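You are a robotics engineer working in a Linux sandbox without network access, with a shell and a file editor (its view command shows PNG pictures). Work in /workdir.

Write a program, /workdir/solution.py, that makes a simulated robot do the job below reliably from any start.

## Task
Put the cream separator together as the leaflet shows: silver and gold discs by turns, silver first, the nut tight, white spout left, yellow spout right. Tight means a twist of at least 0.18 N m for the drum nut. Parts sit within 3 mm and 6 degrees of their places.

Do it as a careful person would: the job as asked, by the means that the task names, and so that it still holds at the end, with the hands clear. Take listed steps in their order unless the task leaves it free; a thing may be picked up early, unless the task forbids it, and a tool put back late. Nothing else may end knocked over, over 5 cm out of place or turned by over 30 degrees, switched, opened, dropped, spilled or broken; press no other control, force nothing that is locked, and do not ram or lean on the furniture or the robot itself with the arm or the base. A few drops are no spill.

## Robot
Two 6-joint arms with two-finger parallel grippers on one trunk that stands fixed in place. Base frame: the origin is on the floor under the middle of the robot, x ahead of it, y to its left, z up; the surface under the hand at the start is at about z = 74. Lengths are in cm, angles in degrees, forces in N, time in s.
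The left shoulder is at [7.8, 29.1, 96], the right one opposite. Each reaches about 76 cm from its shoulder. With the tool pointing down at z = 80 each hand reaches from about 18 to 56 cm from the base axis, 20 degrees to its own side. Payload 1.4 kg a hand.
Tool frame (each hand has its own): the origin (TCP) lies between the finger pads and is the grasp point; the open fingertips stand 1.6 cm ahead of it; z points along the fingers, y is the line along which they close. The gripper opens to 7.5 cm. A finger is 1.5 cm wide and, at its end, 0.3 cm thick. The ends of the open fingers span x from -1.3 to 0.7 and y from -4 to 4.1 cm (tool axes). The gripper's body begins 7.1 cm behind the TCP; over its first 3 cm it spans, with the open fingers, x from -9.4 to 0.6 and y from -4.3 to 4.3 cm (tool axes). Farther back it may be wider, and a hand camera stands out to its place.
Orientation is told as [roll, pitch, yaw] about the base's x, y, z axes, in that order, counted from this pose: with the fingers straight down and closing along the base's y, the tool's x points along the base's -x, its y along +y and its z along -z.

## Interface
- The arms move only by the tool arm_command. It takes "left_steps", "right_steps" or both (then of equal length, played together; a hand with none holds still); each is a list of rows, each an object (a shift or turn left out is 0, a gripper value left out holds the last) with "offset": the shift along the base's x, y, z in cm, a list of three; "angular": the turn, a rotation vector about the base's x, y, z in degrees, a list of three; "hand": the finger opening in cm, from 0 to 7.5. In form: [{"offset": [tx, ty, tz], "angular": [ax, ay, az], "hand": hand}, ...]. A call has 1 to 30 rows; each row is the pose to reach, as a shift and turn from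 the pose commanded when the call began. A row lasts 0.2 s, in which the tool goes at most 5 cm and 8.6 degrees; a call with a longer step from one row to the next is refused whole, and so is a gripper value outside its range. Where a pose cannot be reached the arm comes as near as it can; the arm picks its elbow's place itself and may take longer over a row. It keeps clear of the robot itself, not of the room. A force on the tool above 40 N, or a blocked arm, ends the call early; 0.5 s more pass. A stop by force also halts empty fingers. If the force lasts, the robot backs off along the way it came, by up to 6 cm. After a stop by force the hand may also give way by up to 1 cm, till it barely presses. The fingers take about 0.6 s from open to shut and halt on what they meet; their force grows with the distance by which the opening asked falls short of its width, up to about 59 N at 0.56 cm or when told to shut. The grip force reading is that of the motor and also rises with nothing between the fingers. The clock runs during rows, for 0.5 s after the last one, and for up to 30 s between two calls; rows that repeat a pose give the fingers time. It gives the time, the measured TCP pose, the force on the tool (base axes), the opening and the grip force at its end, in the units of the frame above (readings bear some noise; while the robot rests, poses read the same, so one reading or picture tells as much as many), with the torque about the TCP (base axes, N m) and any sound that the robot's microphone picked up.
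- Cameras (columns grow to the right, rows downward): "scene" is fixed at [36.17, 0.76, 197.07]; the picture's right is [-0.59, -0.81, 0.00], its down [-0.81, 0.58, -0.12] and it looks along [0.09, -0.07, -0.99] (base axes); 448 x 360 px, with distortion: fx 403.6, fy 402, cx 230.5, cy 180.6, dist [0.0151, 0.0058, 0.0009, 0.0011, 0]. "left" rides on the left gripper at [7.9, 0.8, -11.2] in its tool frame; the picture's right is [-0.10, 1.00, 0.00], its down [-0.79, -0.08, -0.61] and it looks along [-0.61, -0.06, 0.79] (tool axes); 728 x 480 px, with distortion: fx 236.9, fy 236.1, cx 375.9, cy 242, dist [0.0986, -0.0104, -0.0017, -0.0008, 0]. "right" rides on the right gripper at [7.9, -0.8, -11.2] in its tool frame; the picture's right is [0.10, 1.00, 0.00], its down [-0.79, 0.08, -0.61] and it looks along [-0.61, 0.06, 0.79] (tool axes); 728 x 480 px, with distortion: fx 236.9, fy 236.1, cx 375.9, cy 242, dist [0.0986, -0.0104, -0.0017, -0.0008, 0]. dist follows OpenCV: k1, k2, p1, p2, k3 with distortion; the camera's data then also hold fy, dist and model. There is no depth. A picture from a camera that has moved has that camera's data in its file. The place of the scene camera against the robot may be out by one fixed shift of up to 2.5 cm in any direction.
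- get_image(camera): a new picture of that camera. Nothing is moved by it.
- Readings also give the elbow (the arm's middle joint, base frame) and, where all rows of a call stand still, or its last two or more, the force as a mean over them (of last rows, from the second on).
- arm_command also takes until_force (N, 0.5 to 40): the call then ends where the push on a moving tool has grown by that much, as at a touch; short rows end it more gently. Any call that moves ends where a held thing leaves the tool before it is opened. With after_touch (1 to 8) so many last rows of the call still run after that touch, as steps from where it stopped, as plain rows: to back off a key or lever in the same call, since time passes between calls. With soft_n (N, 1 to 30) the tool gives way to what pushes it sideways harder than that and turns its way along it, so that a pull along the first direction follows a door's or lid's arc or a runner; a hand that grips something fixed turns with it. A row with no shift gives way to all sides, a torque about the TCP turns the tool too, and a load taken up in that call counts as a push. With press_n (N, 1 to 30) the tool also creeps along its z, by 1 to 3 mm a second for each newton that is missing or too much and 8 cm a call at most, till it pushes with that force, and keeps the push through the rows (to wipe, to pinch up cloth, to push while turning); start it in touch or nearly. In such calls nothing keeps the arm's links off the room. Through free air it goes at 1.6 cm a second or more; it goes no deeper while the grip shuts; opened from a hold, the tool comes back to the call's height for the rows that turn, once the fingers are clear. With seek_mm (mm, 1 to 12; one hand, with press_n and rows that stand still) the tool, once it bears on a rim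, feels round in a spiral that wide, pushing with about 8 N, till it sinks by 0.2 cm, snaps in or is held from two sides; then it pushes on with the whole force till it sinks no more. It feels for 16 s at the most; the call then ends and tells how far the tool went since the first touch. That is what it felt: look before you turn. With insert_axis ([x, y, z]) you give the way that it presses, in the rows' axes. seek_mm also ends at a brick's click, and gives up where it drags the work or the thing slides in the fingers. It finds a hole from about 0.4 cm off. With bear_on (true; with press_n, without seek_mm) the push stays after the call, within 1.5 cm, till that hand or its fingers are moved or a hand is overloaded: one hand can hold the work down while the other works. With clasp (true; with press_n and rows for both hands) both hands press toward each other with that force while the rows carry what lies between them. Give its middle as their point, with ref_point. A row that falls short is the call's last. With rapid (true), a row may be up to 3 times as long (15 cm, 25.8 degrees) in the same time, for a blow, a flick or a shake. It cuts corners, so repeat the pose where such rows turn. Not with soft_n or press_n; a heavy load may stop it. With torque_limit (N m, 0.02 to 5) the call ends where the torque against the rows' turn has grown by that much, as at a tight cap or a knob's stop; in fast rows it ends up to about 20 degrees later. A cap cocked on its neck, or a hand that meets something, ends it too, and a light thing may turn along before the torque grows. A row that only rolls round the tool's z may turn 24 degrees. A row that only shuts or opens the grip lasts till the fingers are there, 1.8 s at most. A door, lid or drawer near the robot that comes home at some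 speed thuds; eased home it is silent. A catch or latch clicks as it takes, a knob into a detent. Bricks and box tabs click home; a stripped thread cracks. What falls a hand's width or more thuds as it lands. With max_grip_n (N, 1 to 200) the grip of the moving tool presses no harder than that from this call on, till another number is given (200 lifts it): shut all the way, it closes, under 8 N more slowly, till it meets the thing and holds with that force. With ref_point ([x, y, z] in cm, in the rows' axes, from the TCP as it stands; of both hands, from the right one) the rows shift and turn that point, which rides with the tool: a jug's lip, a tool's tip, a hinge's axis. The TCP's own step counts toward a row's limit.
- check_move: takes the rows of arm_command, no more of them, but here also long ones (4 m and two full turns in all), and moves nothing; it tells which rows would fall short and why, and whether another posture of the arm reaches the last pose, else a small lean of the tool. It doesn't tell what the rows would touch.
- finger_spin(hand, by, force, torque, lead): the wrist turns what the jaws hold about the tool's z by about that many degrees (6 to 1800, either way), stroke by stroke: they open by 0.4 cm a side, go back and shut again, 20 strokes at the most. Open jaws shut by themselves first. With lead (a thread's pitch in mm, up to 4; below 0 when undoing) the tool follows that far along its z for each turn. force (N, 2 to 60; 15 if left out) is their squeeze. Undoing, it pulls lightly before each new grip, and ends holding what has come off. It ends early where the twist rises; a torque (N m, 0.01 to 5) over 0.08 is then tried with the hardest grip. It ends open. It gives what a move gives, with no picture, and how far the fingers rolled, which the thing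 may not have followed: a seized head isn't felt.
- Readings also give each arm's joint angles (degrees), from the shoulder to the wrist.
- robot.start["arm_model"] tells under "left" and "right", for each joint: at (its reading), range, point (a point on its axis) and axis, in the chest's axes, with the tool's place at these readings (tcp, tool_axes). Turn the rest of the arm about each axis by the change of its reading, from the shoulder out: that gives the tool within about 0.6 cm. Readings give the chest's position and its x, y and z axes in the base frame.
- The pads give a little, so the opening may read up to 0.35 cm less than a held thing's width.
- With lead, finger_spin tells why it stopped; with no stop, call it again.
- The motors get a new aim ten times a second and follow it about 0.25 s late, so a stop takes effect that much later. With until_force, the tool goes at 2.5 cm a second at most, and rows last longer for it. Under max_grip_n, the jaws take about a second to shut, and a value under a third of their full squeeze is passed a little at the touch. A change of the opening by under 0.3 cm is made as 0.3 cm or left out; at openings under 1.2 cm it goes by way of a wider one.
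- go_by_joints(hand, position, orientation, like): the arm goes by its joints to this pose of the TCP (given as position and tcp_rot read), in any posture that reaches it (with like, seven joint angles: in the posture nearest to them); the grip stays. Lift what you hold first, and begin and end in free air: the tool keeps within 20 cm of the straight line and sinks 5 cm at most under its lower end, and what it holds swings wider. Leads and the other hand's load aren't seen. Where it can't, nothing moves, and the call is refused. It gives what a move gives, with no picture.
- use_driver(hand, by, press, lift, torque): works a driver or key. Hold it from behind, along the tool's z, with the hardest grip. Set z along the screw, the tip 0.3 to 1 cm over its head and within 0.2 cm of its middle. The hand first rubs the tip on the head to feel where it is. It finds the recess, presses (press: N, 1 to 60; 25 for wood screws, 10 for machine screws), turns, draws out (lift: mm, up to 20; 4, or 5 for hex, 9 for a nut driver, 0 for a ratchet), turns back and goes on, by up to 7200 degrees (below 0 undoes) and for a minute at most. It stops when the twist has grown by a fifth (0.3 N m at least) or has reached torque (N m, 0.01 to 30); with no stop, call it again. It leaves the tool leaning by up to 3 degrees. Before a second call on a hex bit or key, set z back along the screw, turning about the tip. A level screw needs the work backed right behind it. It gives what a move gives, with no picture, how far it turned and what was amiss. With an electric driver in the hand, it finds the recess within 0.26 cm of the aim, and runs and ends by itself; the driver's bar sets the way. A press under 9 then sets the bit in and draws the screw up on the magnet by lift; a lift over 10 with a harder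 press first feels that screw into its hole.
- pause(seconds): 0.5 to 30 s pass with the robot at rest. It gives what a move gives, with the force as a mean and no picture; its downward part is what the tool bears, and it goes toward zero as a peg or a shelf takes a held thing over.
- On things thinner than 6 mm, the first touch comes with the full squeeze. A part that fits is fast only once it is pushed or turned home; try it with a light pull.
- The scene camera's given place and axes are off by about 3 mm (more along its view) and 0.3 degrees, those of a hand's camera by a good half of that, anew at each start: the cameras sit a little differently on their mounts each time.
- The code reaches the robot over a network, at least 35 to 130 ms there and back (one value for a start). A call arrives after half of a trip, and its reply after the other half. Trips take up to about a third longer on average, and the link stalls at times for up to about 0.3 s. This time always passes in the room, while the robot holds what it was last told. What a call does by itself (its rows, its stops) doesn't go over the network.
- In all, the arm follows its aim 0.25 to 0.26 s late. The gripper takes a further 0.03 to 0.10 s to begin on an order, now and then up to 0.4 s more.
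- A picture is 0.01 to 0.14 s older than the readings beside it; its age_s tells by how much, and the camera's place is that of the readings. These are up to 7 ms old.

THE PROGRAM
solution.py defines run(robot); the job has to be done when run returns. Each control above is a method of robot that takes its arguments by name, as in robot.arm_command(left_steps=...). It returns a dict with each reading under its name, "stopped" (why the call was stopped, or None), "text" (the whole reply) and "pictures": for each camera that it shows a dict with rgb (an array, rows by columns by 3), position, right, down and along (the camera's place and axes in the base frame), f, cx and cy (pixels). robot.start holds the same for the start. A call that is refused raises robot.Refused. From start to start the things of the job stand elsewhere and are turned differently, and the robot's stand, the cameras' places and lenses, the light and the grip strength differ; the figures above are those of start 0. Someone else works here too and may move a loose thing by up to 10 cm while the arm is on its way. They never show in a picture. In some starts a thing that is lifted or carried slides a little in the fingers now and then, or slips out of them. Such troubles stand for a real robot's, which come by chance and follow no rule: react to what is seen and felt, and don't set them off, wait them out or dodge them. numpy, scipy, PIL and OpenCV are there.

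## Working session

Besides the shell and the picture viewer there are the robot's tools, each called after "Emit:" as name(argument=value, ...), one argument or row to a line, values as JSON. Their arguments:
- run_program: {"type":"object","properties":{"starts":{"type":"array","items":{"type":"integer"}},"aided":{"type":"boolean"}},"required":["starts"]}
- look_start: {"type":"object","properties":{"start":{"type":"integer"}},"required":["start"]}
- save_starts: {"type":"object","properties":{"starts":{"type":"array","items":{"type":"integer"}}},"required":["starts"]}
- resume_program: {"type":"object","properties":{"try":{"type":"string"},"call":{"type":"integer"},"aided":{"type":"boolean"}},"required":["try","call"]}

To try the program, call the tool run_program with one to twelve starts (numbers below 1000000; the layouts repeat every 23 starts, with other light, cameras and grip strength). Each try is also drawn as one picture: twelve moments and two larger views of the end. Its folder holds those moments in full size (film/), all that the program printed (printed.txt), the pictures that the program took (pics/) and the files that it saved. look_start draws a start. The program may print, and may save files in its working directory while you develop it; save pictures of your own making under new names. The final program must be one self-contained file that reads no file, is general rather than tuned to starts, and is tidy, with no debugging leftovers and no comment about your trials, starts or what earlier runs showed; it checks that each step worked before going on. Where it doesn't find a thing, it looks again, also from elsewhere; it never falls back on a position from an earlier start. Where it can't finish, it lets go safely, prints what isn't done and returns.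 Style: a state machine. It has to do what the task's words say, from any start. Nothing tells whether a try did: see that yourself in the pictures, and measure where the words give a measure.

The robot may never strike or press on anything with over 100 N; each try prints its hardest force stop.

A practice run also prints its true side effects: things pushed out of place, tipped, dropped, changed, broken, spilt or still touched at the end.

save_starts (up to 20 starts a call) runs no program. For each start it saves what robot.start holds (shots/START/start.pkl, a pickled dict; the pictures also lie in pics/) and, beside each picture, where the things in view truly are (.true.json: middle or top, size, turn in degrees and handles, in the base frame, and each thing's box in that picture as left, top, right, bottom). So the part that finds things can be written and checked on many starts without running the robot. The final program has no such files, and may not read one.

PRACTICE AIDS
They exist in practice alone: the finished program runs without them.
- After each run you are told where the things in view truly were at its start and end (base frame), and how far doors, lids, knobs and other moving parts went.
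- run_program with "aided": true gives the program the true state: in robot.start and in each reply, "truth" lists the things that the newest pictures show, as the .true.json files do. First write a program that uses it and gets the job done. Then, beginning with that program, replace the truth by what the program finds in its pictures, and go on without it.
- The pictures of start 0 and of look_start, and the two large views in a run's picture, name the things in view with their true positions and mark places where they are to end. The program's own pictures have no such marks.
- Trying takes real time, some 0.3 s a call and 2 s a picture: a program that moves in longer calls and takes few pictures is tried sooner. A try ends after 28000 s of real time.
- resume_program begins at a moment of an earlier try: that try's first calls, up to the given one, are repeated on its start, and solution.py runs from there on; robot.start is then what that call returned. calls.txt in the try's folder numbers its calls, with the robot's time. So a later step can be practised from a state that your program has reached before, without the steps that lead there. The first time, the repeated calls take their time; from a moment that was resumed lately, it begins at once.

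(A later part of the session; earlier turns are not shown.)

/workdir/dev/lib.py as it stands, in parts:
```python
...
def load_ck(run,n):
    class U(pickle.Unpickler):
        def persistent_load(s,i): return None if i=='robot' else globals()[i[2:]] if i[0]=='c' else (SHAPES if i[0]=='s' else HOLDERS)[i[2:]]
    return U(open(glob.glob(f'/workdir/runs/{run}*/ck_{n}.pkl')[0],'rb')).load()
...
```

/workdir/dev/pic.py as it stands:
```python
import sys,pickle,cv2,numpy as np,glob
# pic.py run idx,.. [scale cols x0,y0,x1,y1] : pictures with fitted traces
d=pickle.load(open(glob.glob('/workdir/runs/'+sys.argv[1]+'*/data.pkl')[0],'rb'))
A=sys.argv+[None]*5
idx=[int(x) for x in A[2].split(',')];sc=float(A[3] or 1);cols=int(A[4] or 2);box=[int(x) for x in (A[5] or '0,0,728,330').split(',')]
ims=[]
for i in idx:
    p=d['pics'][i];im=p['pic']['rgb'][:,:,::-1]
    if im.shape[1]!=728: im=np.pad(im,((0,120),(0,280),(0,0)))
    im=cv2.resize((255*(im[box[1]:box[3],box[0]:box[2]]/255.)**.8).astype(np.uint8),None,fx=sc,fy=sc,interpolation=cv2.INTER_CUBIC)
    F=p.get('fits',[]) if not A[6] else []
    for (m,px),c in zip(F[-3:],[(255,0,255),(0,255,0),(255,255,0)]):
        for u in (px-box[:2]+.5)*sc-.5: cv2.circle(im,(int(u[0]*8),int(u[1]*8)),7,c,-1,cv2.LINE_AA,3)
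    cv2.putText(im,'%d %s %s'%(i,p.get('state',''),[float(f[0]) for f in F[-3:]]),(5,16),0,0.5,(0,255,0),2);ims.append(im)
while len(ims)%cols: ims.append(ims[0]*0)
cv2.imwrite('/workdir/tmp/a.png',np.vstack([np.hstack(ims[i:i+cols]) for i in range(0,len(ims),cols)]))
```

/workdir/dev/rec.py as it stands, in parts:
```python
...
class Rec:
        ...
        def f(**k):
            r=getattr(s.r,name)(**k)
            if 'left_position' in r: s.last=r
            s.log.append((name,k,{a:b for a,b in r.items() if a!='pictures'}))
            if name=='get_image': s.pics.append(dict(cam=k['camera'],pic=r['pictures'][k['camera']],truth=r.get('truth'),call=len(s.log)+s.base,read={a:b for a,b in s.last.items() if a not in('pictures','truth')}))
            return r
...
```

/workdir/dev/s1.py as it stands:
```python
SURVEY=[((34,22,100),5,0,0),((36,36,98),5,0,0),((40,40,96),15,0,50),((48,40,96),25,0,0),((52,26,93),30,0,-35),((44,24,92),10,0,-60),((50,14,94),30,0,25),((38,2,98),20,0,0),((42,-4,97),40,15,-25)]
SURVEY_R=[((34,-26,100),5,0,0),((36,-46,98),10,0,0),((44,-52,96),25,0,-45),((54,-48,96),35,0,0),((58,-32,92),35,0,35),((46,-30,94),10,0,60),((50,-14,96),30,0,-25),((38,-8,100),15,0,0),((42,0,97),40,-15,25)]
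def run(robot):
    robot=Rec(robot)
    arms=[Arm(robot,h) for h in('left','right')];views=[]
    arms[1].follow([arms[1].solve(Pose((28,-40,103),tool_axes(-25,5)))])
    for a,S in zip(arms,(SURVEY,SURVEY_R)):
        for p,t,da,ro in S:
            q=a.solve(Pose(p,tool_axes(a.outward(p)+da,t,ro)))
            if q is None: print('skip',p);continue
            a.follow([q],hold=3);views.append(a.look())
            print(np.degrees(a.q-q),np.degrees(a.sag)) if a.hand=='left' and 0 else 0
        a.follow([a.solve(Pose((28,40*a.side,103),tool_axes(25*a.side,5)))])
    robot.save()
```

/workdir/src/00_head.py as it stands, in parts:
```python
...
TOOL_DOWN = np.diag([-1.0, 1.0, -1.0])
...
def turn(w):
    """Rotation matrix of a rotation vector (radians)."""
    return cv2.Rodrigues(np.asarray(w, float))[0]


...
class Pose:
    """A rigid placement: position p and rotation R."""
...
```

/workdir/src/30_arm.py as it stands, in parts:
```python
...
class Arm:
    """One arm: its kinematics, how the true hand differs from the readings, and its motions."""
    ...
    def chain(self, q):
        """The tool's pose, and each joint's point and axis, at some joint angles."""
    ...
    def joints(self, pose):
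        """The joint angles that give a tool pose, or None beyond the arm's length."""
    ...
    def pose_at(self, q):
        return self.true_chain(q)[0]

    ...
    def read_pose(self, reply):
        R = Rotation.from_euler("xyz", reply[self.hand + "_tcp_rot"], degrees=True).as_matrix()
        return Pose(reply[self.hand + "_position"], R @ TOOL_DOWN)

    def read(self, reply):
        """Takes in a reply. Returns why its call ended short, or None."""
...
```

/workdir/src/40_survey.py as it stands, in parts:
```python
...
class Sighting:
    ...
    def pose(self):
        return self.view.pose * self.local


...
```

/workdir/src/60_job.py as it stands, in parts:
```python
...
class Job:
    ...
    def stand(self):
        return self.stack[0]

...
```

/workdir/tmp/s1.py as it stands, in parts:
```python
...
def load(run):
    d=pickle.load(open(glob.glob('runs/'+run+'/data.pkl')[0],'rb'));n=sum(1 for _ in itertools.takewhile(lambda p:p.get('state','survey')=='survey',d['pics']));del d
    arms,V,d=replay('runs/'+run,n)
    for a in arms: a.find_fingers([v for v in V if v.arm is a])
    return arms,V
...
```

```bash
cd /workdir && ls -la --time-style=full-iso runs/042_start30 runs/042_start30/pics | sed -n '1,16p;$p' | cut -c24-; ls -la --time-style=full-iso runs/042_start{26,27,29,36,38}/{ck_51.pkl,data.pkl} | cut -c24-; dmesg 2>/dev/null | tail -5; free -m; cat /sys/fs/cgroup/memory.max /sys/fs/cgroup/memory.peak /sys/fs/cgroup/memory.events 2>/dev/null; df -h /workdir | tail -1; export OMP_NUM_THREADS=1 OPENBLAS_NUM_THREADS=1; python3 - <<'E'
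import resource,sys
sys.argv=['x','041_start7']
exec(open('/workdir/tmp/s1.py').read())
print(resource.getrusage(resource.RUSAGE_SELF).ru_maxrss/1e3)
E
```

```text
nt    4096 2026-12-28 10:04:49.184685658 +0000 .
nt    4096 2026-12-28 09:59:17.292671659 +0000 ..
nt    1062 1970-01-01 00:00:00.000000000 +0000 calls.txt
nt    4096 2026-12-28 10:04:48.680685637 +0000 film
nt 1549499 1970-01-01 00:00:00.000000000 +0000 film.png
nt       0 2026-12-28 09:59:16.657101558 +0000 log.txt
nt    4096 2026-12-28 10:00:34.253093229 +0000 pics
nt       0 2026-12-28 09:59:16.398311673 +0000 printed.txt
nt  116213 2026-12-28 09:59:16.097652118 +0000 solution.py



t   4096 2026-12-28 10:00:34.253093229 +0000 .
t   4096 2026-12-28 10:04:49.184685658 +0000 ..
t 488985 1970-01-01 00:00:00.000000000 +0000 063_right.png
t  11869359 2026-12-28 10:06:04.684688843 +0000 runs/042_start26/ck_51.pkl
t 166805323 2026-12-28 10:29:13.080747403 +0000 runs/042_start26/data.pkl
t  11869722 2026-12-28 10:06:27.040689786 +0000 runs/042_start27/ck_51.pkl
t 197829624 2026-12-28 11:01:47.756829848 +0000 runs/042_start27/data.pkl
t  11869538 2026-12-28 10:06:31.525949620 +0000 runs/042_start29/ck_51.pkl
t 271555026 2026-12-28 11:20:54.056878197 +0000 runs/042_start29/data.pkl
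t  11869354 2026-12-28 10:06:30.128689916 +0000 runs/042_start36/ck_51.pkl
t 232031657 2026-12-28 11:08:02.408845650 +0000 runs/042_start36/data.pkl
t  11869354 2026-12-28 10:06:32.192690003 +0000 runs/042_start38/ck_51.pkl
t 251848751 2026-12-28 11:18:11.564871343 +0000 runs/042_start38/data.pkl
               total        used        free      shared  buff/cache   available
Mem:            3984         354        3137          13         731        3630
Swap:              0           0           0
/dev/vda        252G   31G   51G  38% /
041_start7 56s nG 16 miss {} med 0.50 [(0.72, 'silver'), (1.32, 'foot')] few [('stand', 0), ('chamber', 0), ('yellow', 0), ('neck', 0), ('float', 0), ('silver', 0), ('silver', 0), ('gold', 0), ('gold', 0), ('silver', 0), ('silver', 0), ('gold', 0), ('gold', 0), ('silver', 0), ('bowl', 0), ('white', 0), ('foot', 0), ('hood', 0), ('nut', 0), ('plug', 0)] lean [('foot', 12)] true [('foot', 12)] turn []
765.52
```

```bash
cd /workdir && python3 dev/pic.py 042_start26 137,138,139,140,143,144 2 3 250,60,500,280
```

```text
(no output)
```

View /workdir/tmp/a.png

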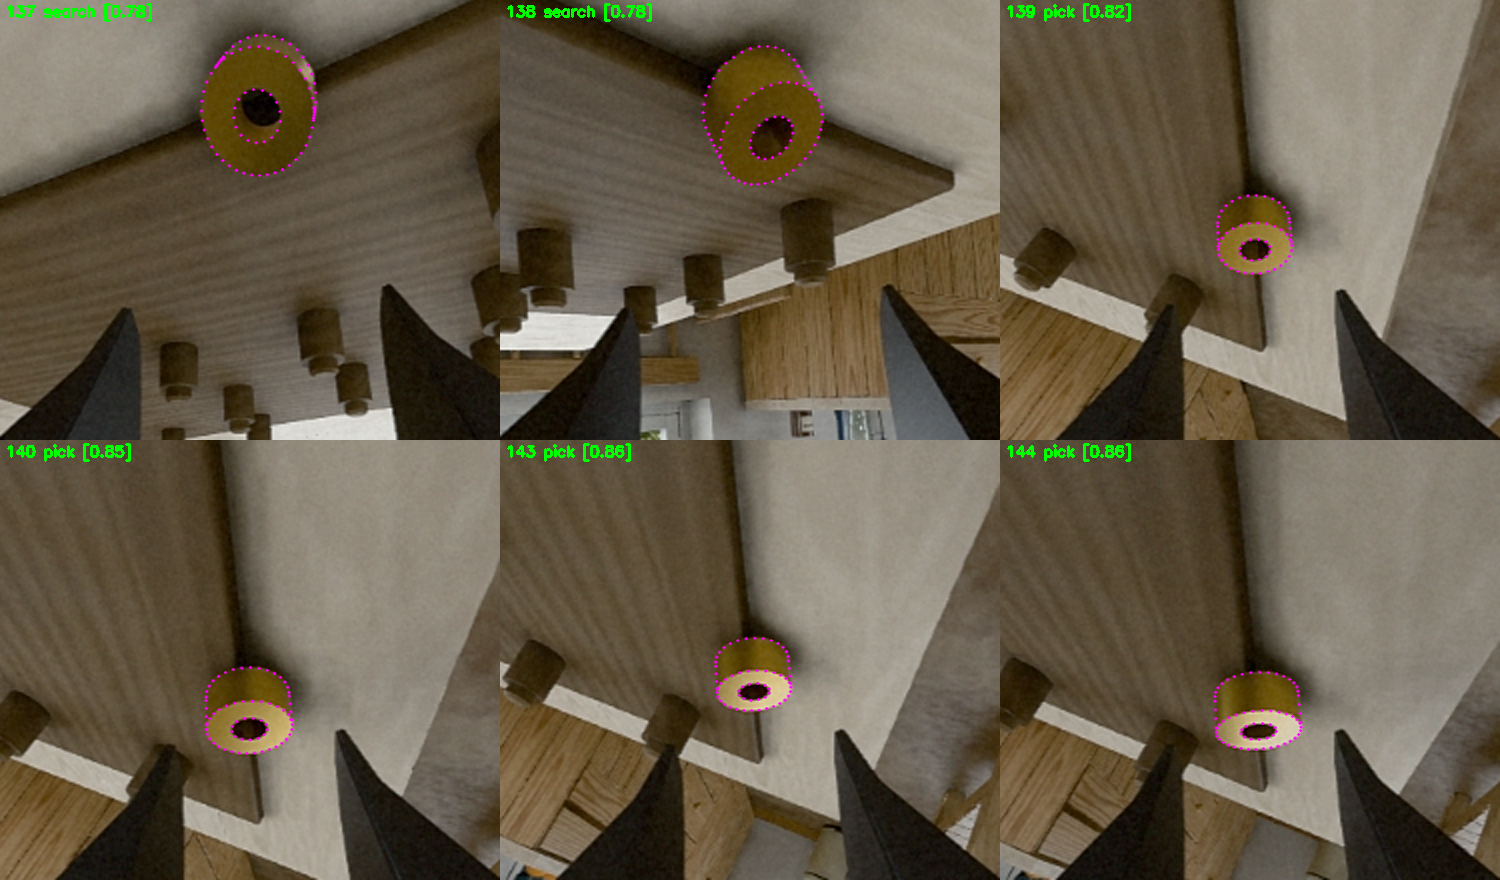

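```bash
cd /workdir && grep -n -B12 -A3 "pick: the neck\|try_again" runs/042_start29/printed.txt >/dev/null; grep -n -A22 "pick neck" runs/042_start29/log.txt | cut -c1-170 | head -30; grep -n -A32 "pick plug" runs/042_start29/log.txt | cut -c1-170 | head -64
```

```text
339:416 pick neck left [26.27 20.6  74.71] tilt 25.00 
340-419   seen neck [-0.01 -0.27  0.02] m 0.79 lean 11.2
341-422   seen neck [-0.02 -0.04  0.07] m 0.77 lean 11.2
342-423   at grip [-0.35  0.06 -0.07] None
343-424   width 2.53
344-427 STATE recover 11 pic 97
345-427 STATE try_again 11 pic 97
346-429 STATE recover 11 pic 98
347-429 STATE try_again 11 pic 98
348-431 STATE recover 11 pic 99
349-431 STATE put_aside 11 pic 99
350-431 STATE carry 11 pic 99
351-433 STATE line_up 11 pic 99
352-434 STATE lower 11 pic 99
353-435   low 3.17 [-0.17  0.12  3.12] [-0.3  0.3  0.9]
354-436   low 2.74 [-0.17  0.15  2.59] [-2.   0.6  0.2]
355-437   low 2.31 [-0.09  0.15  2.27] [-0.2  0.   0.6]
356-438   low 1.88 [0.02 0.04 1.87] [0.  0.6 0.4]
357-439   low 1.45 [-0.12  0.11  1.37] [0.8 0.3 1.8]
358-440   low 1.02 [-0.16  0.16  0.91] [0.6 0.1 0.6]
359-441   low 0.59 [-0.08  0.17  0.5 ] [-0.7  0.2  0.4]
360-442   low 0.16 [-0.15  0.19  0.09] [-1.   0.8  1.7]
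361-443   low -0.27 [-0.04  0.08 -0.28] [-0.3 -0.2  0.5]
--
367:447 pick neck left [36.42 11.24 74.82] tilt 25.00 
368-450 STATE recover 11 pic 100
369-452 STATE choose 11 pic 100
370-452 STATE search 11 pic 100
371-508 refound neck [26.05 20.42 74.78] [-0.18 -0.02  0.98] from [36.42 11.24 74.82]
372-513 STATE choose 11 pic 129
779:994 pick plug right [ 34.62 -35.21  74.88] tilt 30.00 
780-997   seen plug [ 0.07  0.06 -0.26] m 0.62 lean 1.3
781-1001   seen plug [0.02 0.13 0.11] m 0.64 lean 0.7
782-1002   at grip [ 0.08 -0.16 -0.08] None
783-1003   width 2.26
784-1006   in hand [ 0.01  0.06 -0.02] [-0.03 -0.25 -0.02] m 0.88 w 104 o 2.26
785-1006 STATE carry 19 pic 225
786-1008 STATE line_up 19 pic 225
787-1009   in hand [-0.   -0.01  0.01] [ 0.12  0.03 -0.06] m 0.75 w 105 o 2.26
788-1009   stack [-0.2   0.19  0.  ] lean 0.5 m 0.77 w 363 [0.06 0.06 0.02]
789-1009   lined [ 0.31 -0.1  -0.01] lean 0.90
790-1013   in hand [-0.21  0.01  0.11] [ 0.05 -1.15  0.05] m 0.74 w 103 o 2.25
791-1013   stack [-0.18  0.07  0.05] lean 0.6 m 0.77 w 367 [0.06 0.06 0.02]
792-1013   lined [ 0.41 -0.11 -0.06] lean 1.20
793-1017   in hand [-0.26  0.02  0.12] [-0.17 -1.5   0.07] m 0.74 w 99 o 2.25
794-1017   stack [-0.2   0.17  0.09] lean 0.6 m 0.76 w 377 [0.06 0.06 0.02]
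795-1017   lined [ 0.29 -0.13 -0.06] lean 1.17
796-1021   in hand [ 0.13 -0.02 -0.  ] [ 0.18  0.97 -0.05] m 0.73 w 102 o 2.25
797-1021   stack [-0.17  0.16 -0.01] lean 0.5 m 0.79 w 375 [0.06 0.06 0.02]
798-1021   lined [ 0.14 -0.33 -0.03] lean 0.99
799-1024 STATE lower 19 pic 229
800-1025   low 26.85 [-0.12 -0.25 26.78] [0.8 0.9 0.3]
801-1026   low 26.41 [-0.08 -0.34 26.42] [0.8 1.  2.1]
802-1027   low 25.96 [ 0.1  -0.3  26.34] [-1.2 -0.5  6.6]
803-1027   felt 2.29
804-1027 STATE centre 19 pic 229
805-1028   in hand [ 0.33 -0.03 -0.14] [ 0.18  2.18 -0.17] m 0.75 w 84 o 2.25
806-1028   stack [-0.24  0.1  -0.03] lean 0.6 m 0.78 w 386 [0.06 0.06 0.02]
807-1028 lowered plug [-0.16 -0.51  2.27] proud 2.31 lean 1.8 [-1.2 -0.5  6.6]
808-1028 STATE missed 19 pic 230
809-1028 MISSED plug 0
810-1030 STATE line_up 19 pic 230
811-1031   in hand [ 0.02  0.   -0.03] [-0.05  0.05  0.02] m 0.75 w 104 o 2.25
```

```bash
cd /workdir && python3 dev/pic.py 042_start29 95,96,97,225,228,229 2 3 250,60,500,280; grep "lowered plug\|lined" runs/042_start29/log.txt | sed -n '40,64p' | cut -c1-120
```

```text
1035   lined [ 0.49 -0.08 -0.14] lean 1.77
1039   lined [ 0.04 -0.22 -0.04] lean 0.19
1046 lowered plug [-0.06 -0.31  2.31] proud 2.32 lean 0.8 [-0.3 -0.1  6.5]
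1049   lined [ 0.19 -0.47  0.18] lean 1.14
1053   lined [ 0.55 -0.07  0.04] lean 1.74
1057   lined [-0.17 -0.6  -0.29] lean 2.20
1061   lined [ 0.44 -0.25 -0.04] lean 1.80
1068 lowered plug [ 0.21 -0.39  2.31] proud 2.33 lean 0.8 [ 0.5 -1.   6.8]
1071   lined [ 0.35 -0.88  0.27] lean 1.38
1075   lined [ 0.44  0.07 -0.1 ] lean 1.64
1079   lined [ 0.17 -0.15 -0.06] lean 0.66
1086 lowered plug [0.39 0.06 2.32] proud 2.37 lean 2.3 [-0.8  0.   6.8]
1089   lined [ 0.27 -0.72  0.05] lean 0.70
1093   lined [ 0.43 -0.18 -0.01] lean 1.91
1097   lined [-0.27 -0.64 -0.04] lean 2.67
1101   lined [ 0.05 -0.16 -0.06] lean 0.71
1108 lowered plug [0.39 0.06 2.36] proud 2.43 lean 3.7 [-0.3 -0.4  8.4]
```

View /workdir/tmp/a.png

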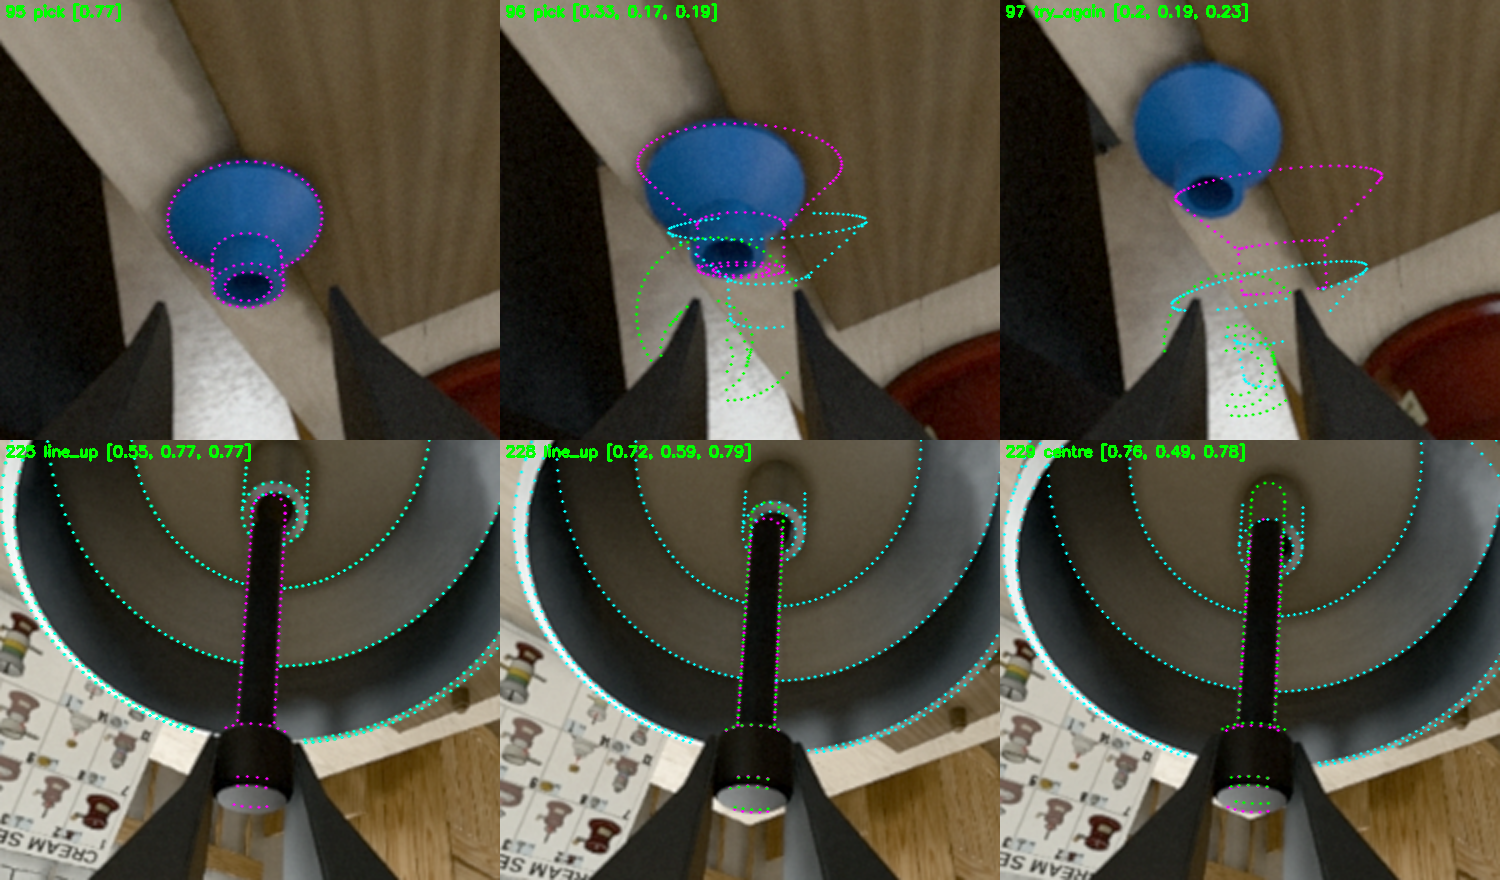

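```bash
cd /workdir && export OMP_NUM_THREADS=1 OPENBLAS_NUM_THREADS=1 && cat > tmp/r1.py <<'E'
exec(open('/workdir/dev/lib.py').read())
run,h,a,b=sys.argv[1],sys.argv[2],int(sys.argv[3]),int(sys.argv[4])
d=pickle.load(open(glob.glob('runs/'+run+'/data.pkl')[0],'rb'))
for i in range(a,b+1):
    n,k,r=d['log'][i-1]
    if n=='get_image': print(i,'pic');continue
    print(i,n[:4],len(k.get(h+'_steps',[])),{x:y for x,y in k.items() if 'steps' not in x and n=='arm_command'},'t',r['time'],'p',r[h+'_position'],'w',r[h+'_grip_width'],'gf',r[h+'_gripper_force'],'F',r[h+'_ft_force'],(r.get('stopped') or '')[:70],[ (x,r[x]) for x in r if 'sound' in x or 'hear' in x])
E
python3 tmp/r1.py 042_start29 left 423 431; echo; grep -n "STATE recover" runs/042_start26/log.txt | head -3;  python3 - <<'E'
import pickle
for run in ('042_start26','042_start36','042_start29','042_start38','042_start27'):
    d=pickle.load(open('/workdir/runs/'+run+'/data.pkl','rb'))
    K=set()
    for i,(n,k,r) in enumerate(d['log']):
        K|=set(r)
        if 'left the tool' in (r.get('stopped') or '') or any('sound' in x for x in r): print(run,i+1,(r.get('stopped') or '')[:60],[(x,r[x]) for x in r if 'sound' in x],[r[h+'_grip_width'] for h in('left','right')],[r[h+'_gripper_force'] for h in('left','right')])
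print(K)
E
```

```text
423 arm_ 4 {'until_force': 14} t 691.1 p [25.23, 21.38, 77.6] w 5.03 gf 0.1 F [0.5, 0.1, 0.8]  []
424 arm_ 2 {'max_grip_n': 30} t 692.8 p [25.37, 21.41, 77.54] w 2.53 gf 0.7 F [0.1, 0.2, 3.3] stopped in row 1 (left hand): the force on the tool passed its limit a []
425 arm_ 6 {} t 694.8 p [25.47, 21.36, 80.57] w 2.83 gf 0.0 F [0.2, -0.2, -0.6]  []
426 arm_ 3 {} t 696.2 p [25.48, 21.45, 80.91] w 2.83 gf 0.0 F [0.0, -1.3, -0.4]  []
427 pic
428 arm_ 6 {} t 698.7 p [25.46, 21.46, 84.02] w 2.83 gf 0.1 F [0.7, -0.3, 0.0]  []
429 pic
430 arm_ 6 {} t 701.3 p [25.32, 21.38, 87.1] w 2.83 gf 0.1 F [-0.5, 0.3, 0.0]  []
431 pic

96:173 STATE recover 1 pic 43
414:499 STATE recover 12 pic 118
416:501 STATE recover 12 pic 119
042_start26 173 stopped in row 4 (left hand): the held thing left the tool;  [] [0.0, 2.97] [41.3, 0.0]
042_start26 499 stopped in row 7 (left hand): the held thing left the tool;  [] [3.53, 2.97] [0.0, 0.0]
042_start36 923 stopped in row 6 (right hand): the held thing left the tool; [] [4.14, 0.0] [0.0, 40.5]
{'left_torque', 'left_mean force', 'right_joint angles', 'left_grip_width', 'the left tool went since the first touch', 'right_grip_width', 'truth', 'time', 'taken', 'right_gripper_force', 'right_elbow', 'stopped', 'right_tcp_rot', 'right_ft_force', 'left_joint angles', 'text', 'right_mean force', 'chest axes', 'right_position', "left joints allow a turn about the tool's z of", 'right_torque', 'left_gripper_force', "right joints allow a turn about the tool's z of", 'left_position', 'left_ft_force', 'left_tcp_rot', 'chest position', 'left_elbow'}
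```

```bash
cd /workdir && export OMP_NUM_THREADS=1 OPENBLAS_NUM_THREADS=1 && cat > tmp/r2.py <<'E'
exec(open('/workdir/dev/lib.py').read())
run,h,ck,a,b=sys.argv[1],sys.argv[2],int(sys.argv[3]),int(sys.argv[4]),int(sys.argv[5])
d=pickle.load(open(glob.glob('runs/'+run+'/data.pkl')[0],'rb'));j=load_ck(run,ck);arm=getattr(j,h);cmd=arm.chain(arm.sent)[0]
for i in range(ck+1,b+1):
    n,k,r=d['log'][i-1]
    if n=='get_image':
        if i>=a: print(i,'pic')
        continue
    row=k[h+'_steps'][-1];cmd=Pose(cmd.p+row['offset'],turn(np.radians(row['angular']))@cmd.R);qs=arm.joints(cmd);q=arm.joints(arm.read_pose(r))
    if i>=a: print(i,len(k[h+'_steps']),'cmd',np.degrees(qs),'read-cmd',np.degrees(q-qs),'tip',(arm.pose_at(q)*arm.hold).p-j.stand.pose.p)
E
python3 tmp/r2.py 042_start29 right 1008 1009 1039
```

```text
1009 pic
1010 2 cmd [37.35  9.47 63.27 74.7  87.71 -2.15] read-cmd [-0.34 -0.04 -0.26 -0.3   0.44 -1.29] tip [ 0.18 -0.17 27.34]
1011 2 cmd [37.37  8.93 63.55 73.5  88.4  -2.15] read-cmd [-0.57  0.22 -0.15  0.79 -0.26 -1.3 ] tip [ 0.18 -0.34 27.32]
1012 2 cmd [37.37  9.29 63.42 73.5  88.42 -2.15] read-cmd [-0.63 -0.04 -0.05  0.62 -0.27 -1.27] tip [ 0.3 -0.3 27.3]
1013 pic
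1014 2 cmd [37.04 10.86 61.02 76.73 87.43 -2.47] read-cmd [-0.54 -0.42  0.4  -0.82  0.36 -1.02] tip [ 0.11 -0.44 27.35]
1015 2 cmd [37.04 10.86 61.02 76.73 88.4  -2.47] read-cmd [-0.38 -0.15  0.02 -0.42 -0.45 -0.98] tip [ 0.04 -0.45 27.33]
1016 2 cmd [37.04 10.36 61.27 75.53 87.9  -2.47] read-cmd [-0.48  0.31 -0.24  0.92 -0.05 -0.99] tip [-0.02 -0.52 27.33]
1017 pic
1018 2 cmd [37.23 12.63 58.21 79.19 88.79 -2.43] read-cmd [-0.43 -0.37  0.28 -0.79 -0.71 -0.94] tip [-0.13 -0.53 27.42]
1019 2 cmd [37.23 12.55 58.23 79.19 88.79 -2.43] read-cmd [-0.45 -0.33  0.33 -0.61 -0.71 -0.96] tip [-0.23 -0.62 27.39]
1020 2 cmd [37.23 12.63 58.21 78.62 88.79 -2.43] read-cmd [-0.59 -0.19  0.24 -0.16 -0.73 -1.  ] tip [-0.07 -0.61 27.32]
1021 pic
1022 2 cmd [37.16 10.76 60.63 76.24 88.31 -2.46] read-cmd [-0.31  0.32 -0.33  0.82 -0.19 -0.76] tip [-0.13 -0.47 27.38]
1023 2 cmd [37.16 10.94 60.63 76.24 88.12 -2.46] read-cmd [-0.26  0.29 -0.25  0.7  -0.02 -0.81] tip [-0.1  -0.42 27.27]
1024 2 cmd [37.16 10.76 60.59 76.42 88.19 -2.46] read-cmd [-0.29  0.25  0.02  0.4  -0.06 -0.75] tip [-0.12 -0.45 27.3 ]
1025 1 cmd [37.16 10.08 62.66 74.89 88.1  -2.45] read-cmd [-0.24  0.2   0.    0.93 -0.08 -0.8 ] tip [-0.33 -0.52 26.83]
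1026 1 cmd [37.17  9.43 64.62 73.57 88.46 -2.44] read-cmd [-0.38  0.1  -0.06  0.99 -0.41 -0.75] tip [-0.3  -0.61 26.46]
1027 2 cmd [37.18  8.83 66.49 72.29 88.39 -2.44] read-cmd [-0.48  0.04 -0.73  1.12 -0.32 -0.81] tip [-0.12 -0.56 26.38]
1028 pic
1029 2 cmd [36.69 10.61 61.2  76.99 88.07 -3.25] read-cmd [-0.28 -0.37  0.55 -1.22 -0.06 -0.06] tip [ 0.15 -0.57 27.32]
1030 3 cmd [36.41 10.98 60.22 77.28 88.01 -3.31] read-cmd [-0.4   0.1  -0.15 -0.38 -0.1  -0.35] tip [ 0.31 -0.78 27.52]
1031 pic
1032 2 cmd [36.92  8.11 64.61 72.72 87.21 -2.41] read-cmd [-0.53 -0.09  0.41  0.54  0.17 -1.2 ] tip [ 0.08 -0.34 27.3 ]
1033 2 cmd [36.92  8.65 64.33 73.57 88.21 -2.41] read-cmd [-0.45 -0.29  0.37 -0.45 -0.59 -1.13] tip [ 0.29 -0.25 27.28]
1034 2 cmd [36.92  8.42 64.33 73.92 88.01 -2.41] read-cmd [-0.37 -0.19  0.6  -0.8  -0.39 -1.15] tip [ 0.19 -0.26 27.24]
1035 pic
1036 2 cmd [37.41 10.8  60.96 77.   88.77 -2.16] read-cmd [-0.45 -0.66  0.83 -1.08 -0.78 -1.02] tip [-0.17 -0.34 27.33]
1037 2 cmd [37.41 10.8  60.96 77.   88.77 -2.16] read-cmd [-0.42 -0.69  0.88 -1.1  -0.56 -0.83] tip [-0.15 -0.38 27.33]
1038 2 cmd [37.41 10.8  60.96 77.   88.46 -2.16] read-cmd [-0.38 -0.42  0.49 -0.78 -0.26 -0.72] tip [-0.19 -0.36 27.33]
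1039 pic
```

```bash
cd /workdir && export OMP_NUM_THREADS=1 OPENBLAS_NUM_THREADS=1 && cat > tmp/r3.py <<'E'
exec(open('/workdir/dev/lib.py').read())
OUT={}
for run in sys.argv[1:]:
    d=pickle.load(open(glob.glob('runs/'+run+'/data.pkl')[0],'rb'))
    class R: start=d['start']
    for h in('left','right'):
        arm=Arm(R,h);cmd=arm.chain(arm.sent)[0];q0=arm.q;L=[];ok=True
        for i,(n,k,r) in enumerate(d['log']):
            if n=='get_image': continue
            q=arm.joints(arm.read_pose(r))
            if n=='go_by_joints' and k['hand']==h: cmd=Pose(k['position'],Rotation.from_euler('xyz',k['orientation'],degrees=True).as_matrix()@TOOL_DOWN);ok=True
            if h+'_steps' in k:
                Q=[arm.joints(cmd)]+[arm.joints(Pose(cmd.p+row['offset'],turn(np.radians(row['angular']))@cmd.R)) for row in k[h+'_steps']]
                row=k[h+'_steps'][-1];cmd=Pose(cmd.p+row['offset'],turn(np.radians(row['angular']))@cmd.R)
                if r.get('stopped') or 'seek_mm' in k: cmd=arm.read_pose(r);ok=False
                if ok and all(x is not None for x in Q): L.append(dict(i=i+1,Q=np.degrees(Q),q0=np.degrees(q0),q=np.degrees(q),F=r[h+'_ft_force'],w=r[h+'_grip_width'],gf=r[h+'_gripper_force'],hand='hand' in row))
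            q0=q
        OUT[run,h]=L
        res=[]
        for j in range(6):
            X=[];
            for l in L:
                Q=l['Q'][:,j];dq=np.diff(Q);nz=dq[abs(dq)>1e-3]
                if len(nz) and l['gf']<3 and (np.sign(nz[-3:])==np.sign(nz[-1])).all() and abs(nz[-3:].sum())>1.5 and abs(l['q'][j]-l['q0'][j])>.5: X.append((np.sign(nz[-1]),Q[-1]-l['q'][j]))
            X=np.array(X);p,m=np.median(X[X[:,0]>0,1]),np.median(X[X[:,0]<0,1])
            res.append('%.2f%+.2f~%.2f'%((p-m)/2,(p+m)/2,1.48*np.median(abs(X[:,1]-np.where(X[:,0]>0,p,m)))))
        print(run[9:],h[0],' '.join(res))
pickle.dump(OUT,open('tmp/lag.pkl','wb'))
E
python3 tmp/r3.py 042_start{26,27,29,36,38} 033_start{0,1,2}
```

```text
26 l 0.03+0.03~0.07 0.27+0.06~0.18 0.19-0.18~0.25 0.54-0.13~0.26 0.65+0.10~0.22 0.61+0.08~0.23
26 r 0.03-0.04~0.13 0.21-0.00~0.20 0.18+0.02~0.30 0.61+0.00~0.21 0.59+0.11~0.17 0.71-0.05~0.21Traceback (most recent call last):
  File "/workdir/tmp/r3.py", line 13, in <module>
    Q=[arm.joints(cmd)]+[arm.joints(Pose(cmd.p+row['offset'],turn(np.radians(row['angular']))@cmd.R)) for row in k[h+'_steps']]
                                               ~~~^^^^^^^^^^
KeyError: 'offset'
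```

```bash
cd /workdir && export OMP_NUM_THREADS=1 OPENBLAS_NUM_THREADS=1 && sed -i "s/            if h+'_steps' in k:/            if 'seek_mm' in k: ok=False\n            elif h+'_steps' in k:/" tmp/r3.py && python3 tmp/r3.py 042_start{26,27,29,36,38} 033_start{0,1,2}
```

```text
26 l 0.03+0.03~0.07 0.27+0.06~0.18 0.19-0.18~0.25 0.54-0.13~0.26 0.65+0.10~0.22 0.61+0.08~0.23
26 r 0.03-0.04~0.13 0.21-0.00~0.20 0.18+0.02~0.30 0.61+0.00~0.21 0.59+0.11~0.17 0.71-0.05~0.21
27 l 0.06+0.04~0.14 0.30+0.05~0.17 0.18-0.27~0.23 0.56+0.00~0.29 0.50-0.01~0.17 0.41-0.03~0.14
27 r 0.10-0.09~0.15 0.21+0.02~0.15 0.15-0.02~0.28 0.45+0.03~0.31 0.47-0.02~0.14 0.53-0.02~0.18
29 l 0.01-0.03~0.12 0.22+0.08~0.21 0.25-0.24~0.37 0.63+0.08~0.42 0.49-0.01~0.07 0.59+0.04~0.17
29 r 0.05+0.03~0.12 0.19-0.04~0.33 0.07+0.12~0.39 0.52+0.04~0.20 0.53+0.00~0.18 0.61+0.09~0.16
36 l -0.04-0.00~0.11 0.26+0.02~0.16 0.13-0.13~0.26 0.55+0.04~0.23 0.52+0.02~0.05 0.64+0.08~0.11
36 r 0.04-0.01~0.10 0.24+0.14~0.20 0.19-0.08~0.28 0.50+0.00~0.20 0.57-0.01~0.12 0.55+0.02~0.16
38 l -0.00+0.10~0.17 0.21+0.02~0.16 0.14-0.04~0.25 0.54-0.10~0.26 0.42+0.05~0.13 0.51+0.14~0.18
38 r 0.07-0.15~0.10 0.21-0.02~0.14 0.11+0.02~0.23 0.41+0.01~0.27 0.58-0.10~0.22 0.72-0.04~0.18
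0 l 0.03+0.02~0.15 0.29+0.00~0.24 0.13+0.02~0.41 0.61-0.04~0.35 0.62+0.02~0.16 0.48-0.03~0.15
0 r 0.02+0.06~0.15 0.06-0.09~0.13 0.07+0.10~0.44 0.47-0.14~0.33 0.71+0.03~0.15 0.70+0.09~0.18
1 l -0.02+0.09~0.15 0.22+0.07~0.28 0.29-0.25~0.49 0.69+0.14~0.31 0.59+0.09~0.30 0.48+0.09~0.20
1 r 0.03-0.01~0.21 0.22+0.16~0.22 0.14-0.20~0.41 0.65+0.09~0.33 0.60-0.07~0.10 0.59+0.08~0.27
2 l 0.00+0.06~0.07 0.21+0.03~0.17 0.32-0.15~0.27 0.74-0.01~0.31 0.45+0.06~0.29 0.52-0.05~0.11
2 r 0.07-0.03~0.10 0.27+0.01~0.16 0.39+0.04~0.21 0.78-0.09~0.23 0.49+0.02~0.11 0.53-0.05~0.12
```

```bash
cd /workdir && python3 - <<'E'
import pickle,numpy as np
np.set_printoptions(suppress=True,linewidth=220,precision=2)
O=pickle.load(open('tmp/lag.pkl','rb'))
for key in [('042_start29','right'),('042_start38','right'),('042_start38','left')]:
    L=O[key];n=max(len(L)//26,1);print(key)
    print(' '.join('%d:%.2f(%d)'%(L[i]['i'],np.median([l['Q'][-1,0]-l['q'][0] for l in L[i:i+n]]),L[i+n//2 if i+n//2<len(L) else i]['q'][0]) for i in range(0,len(L),n)))
E
```

```text
('042_start29', 'right')
1:-0.15(-22) 33:0.14(-6) 41:0.02(-23) 48:-0.04(21) 55:-0.17(20) 60:0.82(22) 64:0.99(26) 68:0.54(31) 72:0.14(31) 76:0.06(3) 82:-0.10(22) 88:0.22(23) 92:0.96(25) 96:0.87(28) 100:0.46(29) 104:0.06(65) 110:-0.08(37) 116:0.72(38) 120:0.35(42) 124:-0.06(45) 128:-0.06(47) 132:0.08(30) 139:-0.01(29) 144:0.27(30) 148:0.02(29) 152:-0.14(-32) 486:0.02(-4) 494:0.00(-12) 501:-0.01(-8) 509:-0.07(-32)
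('042_start38', 'right')
1:-0.21(-32) 31:-0.09(-2) 37:-0.10(6) 42:-0.16(-23) 48:-0.08(22) 53:-0.04(19) 58:-0.08(19) 61:0.23(20) 64:0.95(22) 67:1.06(26) 70:0.89(29) 73:0.48(29) 76:0.02(32) 80:0.04(19) 85:-0.21(19) 89:-0.04(19) 92:0.35(20) 95:1.28(21) 98:1.00(25) 101:0.73(27) 104:0.22(27) 107:-0.12(58) 112:-0.07(20) 117:-0.10(18) 120:0.42(20) 123:0.85(22) 126:0.47(26) 129:0.38(30) 132:-0.04(31) 136:-0.08(26) 141:-0.14(25) 145:0.58(28) 148:0.07(32) 151:-0.14(55) 156:-0.38(-32)
('042_start38', 'left')
2:0.07(21) 24:-0.00(34) 170:-0.04(52) 182:-0.02(-6) 197:-0.01(51) 211:0.01(-18) 225:0.05(51) 238:0.10(4) 253:0.06(51) 265:0.10(6) 281:0.11(50) 293:0.12(-16) 308:0.16(51) 321:0.12(44) 335:0.17(51) 349:0.10(51) 362:0.24(-6) 377:0.13(50) 389:0.13(13) 404:0.16(50) 416:0.35(0) 432:0.06(51) 445:0.18(23) 461:0.01(51) 473:0.07(50) 488:0.07(53) 1019:-0.04(51) 1034:-0.03(51)
```

```bash
cd /workdir && export OMP_NUM_THREADS=1 OPENBLAS_NUM_THREADS=1 && sed -i "s/            if 'seek_mm' in k: ok=False/            if 'seek_mm' in k: ok=ok and h+'_steps' not in k/" tmp/r3.py && python3 tmp/r3.py 042_start{27,29,38} >/dev/null; python3 - <<'E'
import pickle,numpy as np
O=pickle.load(open('tmp/lag.pkl','rb'))
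for key in [('042_start29','right'),('042_start38','right'),('042_start27','right'),('042_start29','left')]:
    L=[l for l in O[key] if l['i']>160];n=max(len(L)//30,1);print(key)
    print(' '.join('%d:%.2f(%d)'%(L[i]['i'],np.median([l['Q'][-1,0]-l['q'][0] for l in L[i:i+n]]),L[i+n//2 if i+n//2<len(L) else i]['q'][0]) for i in range(0,len(L),n)))
d=pickle.load(open('runs/042_start29/data.pkl','rb'))
print(d['log'][1011][2]['text'][:900]); print([ (i+1,n) for i,(n,k,r) in enumerate(d['log']) if n=='go_by_joints'])
E
```

```text
('042_start29', 'right')
484:0.12(24) 614:0.29(32) 642:0.25(43) 670:0.30(43) 698:0.37(43) 727:0.31(32) 755:0.20(39) 781:0.30(29) 812:0.22(29) 847:0.39(45) 881:0.28(28) 914:0.52(38) 945:0.49(-27) 980:0.50(-10) 1015:0.38(36) 1047:0.39(36) 1080:0.45(36) 1111:0.30(-11) 1136:0.31(-11) 1161:0.33(-11) 1186:0.41(-12) 1211:0.35(-11) 1236:0.42(-11) 1261:0.41(-11) 1286:0.33(-11) 1311:0.23(-10) 1336:0.31(-10) 1361:0.37(-11) 1386:0.29(-11) 1411:0.33(-11) 1436:0.27(-11)
('042_start38', 'right')
504:0.00(29) 523:-0.11(40) 540:-0.09(29) 558:-0.11(40) 575:-0.09(29) 592:-0.06(40) 610:-0.11(40) 627:-0.09(29) 644:-0.15(-40) 665:-0.20(25) 684:-0.15(27) 704:-0.12(27) 724:-0.24(27) 743:-0.30(-5) 763:-0.30(36) 784:-0.33(37) 804:-0.36(37) 821:-0.28(-7) 838:-0.34(32) 857:-0.31(-7) 873:-0.25(-4) 892:-0.35(32) 911:-0.10(-7) 926:-0.18(-5) 946:-0.16(-5) 962:-0.14(-13) 980:-0.30(33) 999:-0.21(59) 1042:-0.18(23) 1063:-0.32(20) 1085:-0.26(34) 1104:-0.20(34)
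('042_start27', 'right')
509:-0.16(40) 519:-0.09(29) 529:-0.02(29) 538:0.06(40) 547:-0.07(40) 556:-0.01(40) 565:-0.07(29) 575:-0.10(40) 584:-0.04(40) 593:-0.06(40) 602:-0.02(29) 612:-0.08(29) 621:-0.04(40) 630:-0.07(29) 640:-0.03(29) 649:-0.21(39) 657:-0.06(-23) 668:-0.11(17) 679:-0.04(43) 688:0.04(43) 699:0.07(3) 711:-0.01(42) 720:0.09(42) 732:-0.04(0) 743:-0.04(43) 753:-0.09(0) 765:-0.07(34) 775:0.03(-22) 786:0.11(47) 797:-0.08(47) 808:-0.10(-18) 819:0.02(33) 828:-0.21(46)
('042_start29', 'left')
162:0.00(50) 175:-0.03(50) 186:0.02(-5) 200:0.02(51) 211:-0.03(-24) 225:-0.12(51) 236:-0.08(6) 249:-0.13(51) 261:-0.10(9) 274:-0.02(51) 286:0.04(-16) 300:-0.08(52) 311:0.04(-19) 325:-0.12(51) 337:-0.05(7) 351:-0.05(51) 363:-0.04(-4) 376:-0.21(51) 387:-0.02(16) 400:-0.08(51) 413:-0.13(15) 435:0.07(31) 445:-0.01(32) 459:0.01(-1) 479:0.03(20) 521:0.01(51) 534:-0.03(51) 548:-0.06(51) 560:-0.08(51) 572:0.10(0) 586:-0.11(-32)
time: 1739.5
left_position: [27.72, 43.77, 103.01]
left_tcp_rot: [0.3, -9.7, 32.3]
left_ft_force: [-0.2, -0.7, -0.9]
left_torque: [-0.02, -0.04, -0.01]
left_grip_width: 4.15
left_gripper_force: 0.1
left_joint angles: [-32.2, -1.5, 0.0, 93.8, 78.1, 90.3, 0.1]
left_elbow: [7.1, 30.71, 122.37]
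right_position: [35.74, -7.45, 112.6]
right_tcp_rot: [-0.4, -33.3, 40.8]
right_ft_force: [-0.8, 0.5, 1.2]
right_torque: [-0.02, 0.0, -0.01]
right_grip_width: 2.25
right_gripper_force: 56.2
right_joint angles: [36.8, 9.2, 0.0, 63.5, 74.1, 88.2, -3.4]
right_elbow: [10.99, -26.3, 122.1]
right joints allow a turn about the tool's z of: [120.0, -120.0]
chest position: [-0.01, 0.01, 96.0]
chest axes: [[1.0, 0.0, 0.0], [0.0, 1.0, 0.0], [0.0, 0.0, 1.0]]
stops so far: 1, the hardest at 40 N
[(432, 'go_by_joints'), (598, 'go_by_joints')]
```

```bash
cd /workdir && export OMP_NUM_THREADS=1 OPENBLAS_NUM_THREADS=1 && python3 - <<'E'
exec(open('/workdir/dev/lib.py').read())
for run,h in (('042_start29','right'),('042_start38','right'),('042_start38','left')):
  d=pickle.load(open('runs/%s/data.pkl'%run,'rb'))
  print([r['taken'] for n,k,r in d['log'] if 'taken' in r][:2])
  class R: start=d['start']
  arm=Arm(R,h)
  for dec in (9,2,1):
    cmd=arm.chain(arm.sent)[0];L=[];ok=True
    for i,(n,k,r) in enumerate(d['log']):
        if n=='get_image': continue
        if n=='go_by_joints' and k['hand']==h: cmd=Pose(k['position'],Rotation.from_euler('xyz',k['orientation'],degrees=True).as_matrix()@TOOL_DOWN);ok=True
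        if h+'_steps' in k:
            if r.get('stopped') or 'seek_mm' in k: ok=False;continue
            row=k[h+'_steps'][-1];cmd=Pose(cmd.p+np.round(row['offset'],dec),turn(np.radians(np.round(row['angular'],dec)))@cmd.R)
            if ok and i>160: L.append(np.r_[np.degrees(arm.joints(cmd)-arm.joints(arm.read_pose(r)))[0],(cmd.p-arm.read_pose(r).p)])
    L=np.array(L);print(run,h,dec,np.array([np.median(x,0) for x in np.array_split(L,12)]).T[[0] if dec<9 else [0,1,2,3]])
E
```

```text
['', '']
042_start29 right 9 [[ 0.2   0.32  0.21  0.3   0.38  0.43  0.4   0.32  0.4   0.36  0.32  0.31]
 [-0.1  -0.1  -0.07 -0.08 -0.07 -0.07 -0.07  0.02 -0.04 -0.01 -0.04 -0.07]
 [ 0.11  0.1   0.15  0.18  0.21  0.29  0.23  0.18  0.22  0.21  0.16  0.15]
 [ 0.06  0.04  0.01  0.05  0.01  0.09 -0.    0.   -0.01 -0.05 -0.08 -0.09]]
042_start29 right 2 [[0.15 0.28 0.16 0.24 0.27 0.29 0.28 0.08 0.13 0.11 0.14 0.1 ]]
042_start29 right 1 [[0.5  0.53 0.39 0.34 0.39 1.23 1.24 1.72 1.85 1.85 1.89 1.56]]
['', '']
042_start38 right 9 [[-0.08 -0.1  -0.08 -0.16 -0.2  -0.31 -0.29 -0.31 -0.18 -0.17 -0.2  -0.26]
 [ 0.03  0.01  0.01  0.1   0.16  0.12  0.18  0.19  0.14  0.17  0.15  0.16]
 [-0.04 -0.02  0.03 -0.02  0.04 -0.06 -0.07 -0.03 -0.11  0.03  0.07  0.01]
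 [ 0.06  0.03  0.05 -0.02  0.11  0.   -0.02  0.03 -0.03  0.02 -0.01  0.08]]
042_start38 right 2 [[ 0.   -0.03  0.02 -0.07 -0.03 -0.06 -0.11 -0.1  -0.03 -0.03 -0.05 -0.06]]
042_start38 right 1 [[ 0.07  0.18  0.33  0.37  0.2  -0.48 -0.11  0.12  0.04  0.62  0.45  0.75]]
['', '']
042_start38 left 9 [[-0.03 -0.01  0.06  0.09  0.13  0.11  0.19  0.14  0.2   0.08  0.07 -0.03]
 [ 0.24  0.22  0.06  0.09  0.07  0.03  0.06 -0.05  0.02  0.15  0.17  0.07]
 [-0.24  0.   -0.06 -0.09 -0.12 -0.05 -0.08 -0.1  -0.08 -0.18 -0.29 -0.12]
 [ 0.15  0.03 -0.04 -0.01 -0.11  0.06 -0.1  -0.11  0.04  0.02  0.    0.06]]
042_start38 left 2 [[-0.01 -0.02  0.02  0.01  0.05 -0.    0.06 -0.01  0.06 -0.01 -0.02 -0.02]]
042_start38 left 1 [[ 0.06  0.02 -0.03 -0.02  0.01 -0.16  0.01  0.07  0.11  0.05  0.14  0.07]]
```

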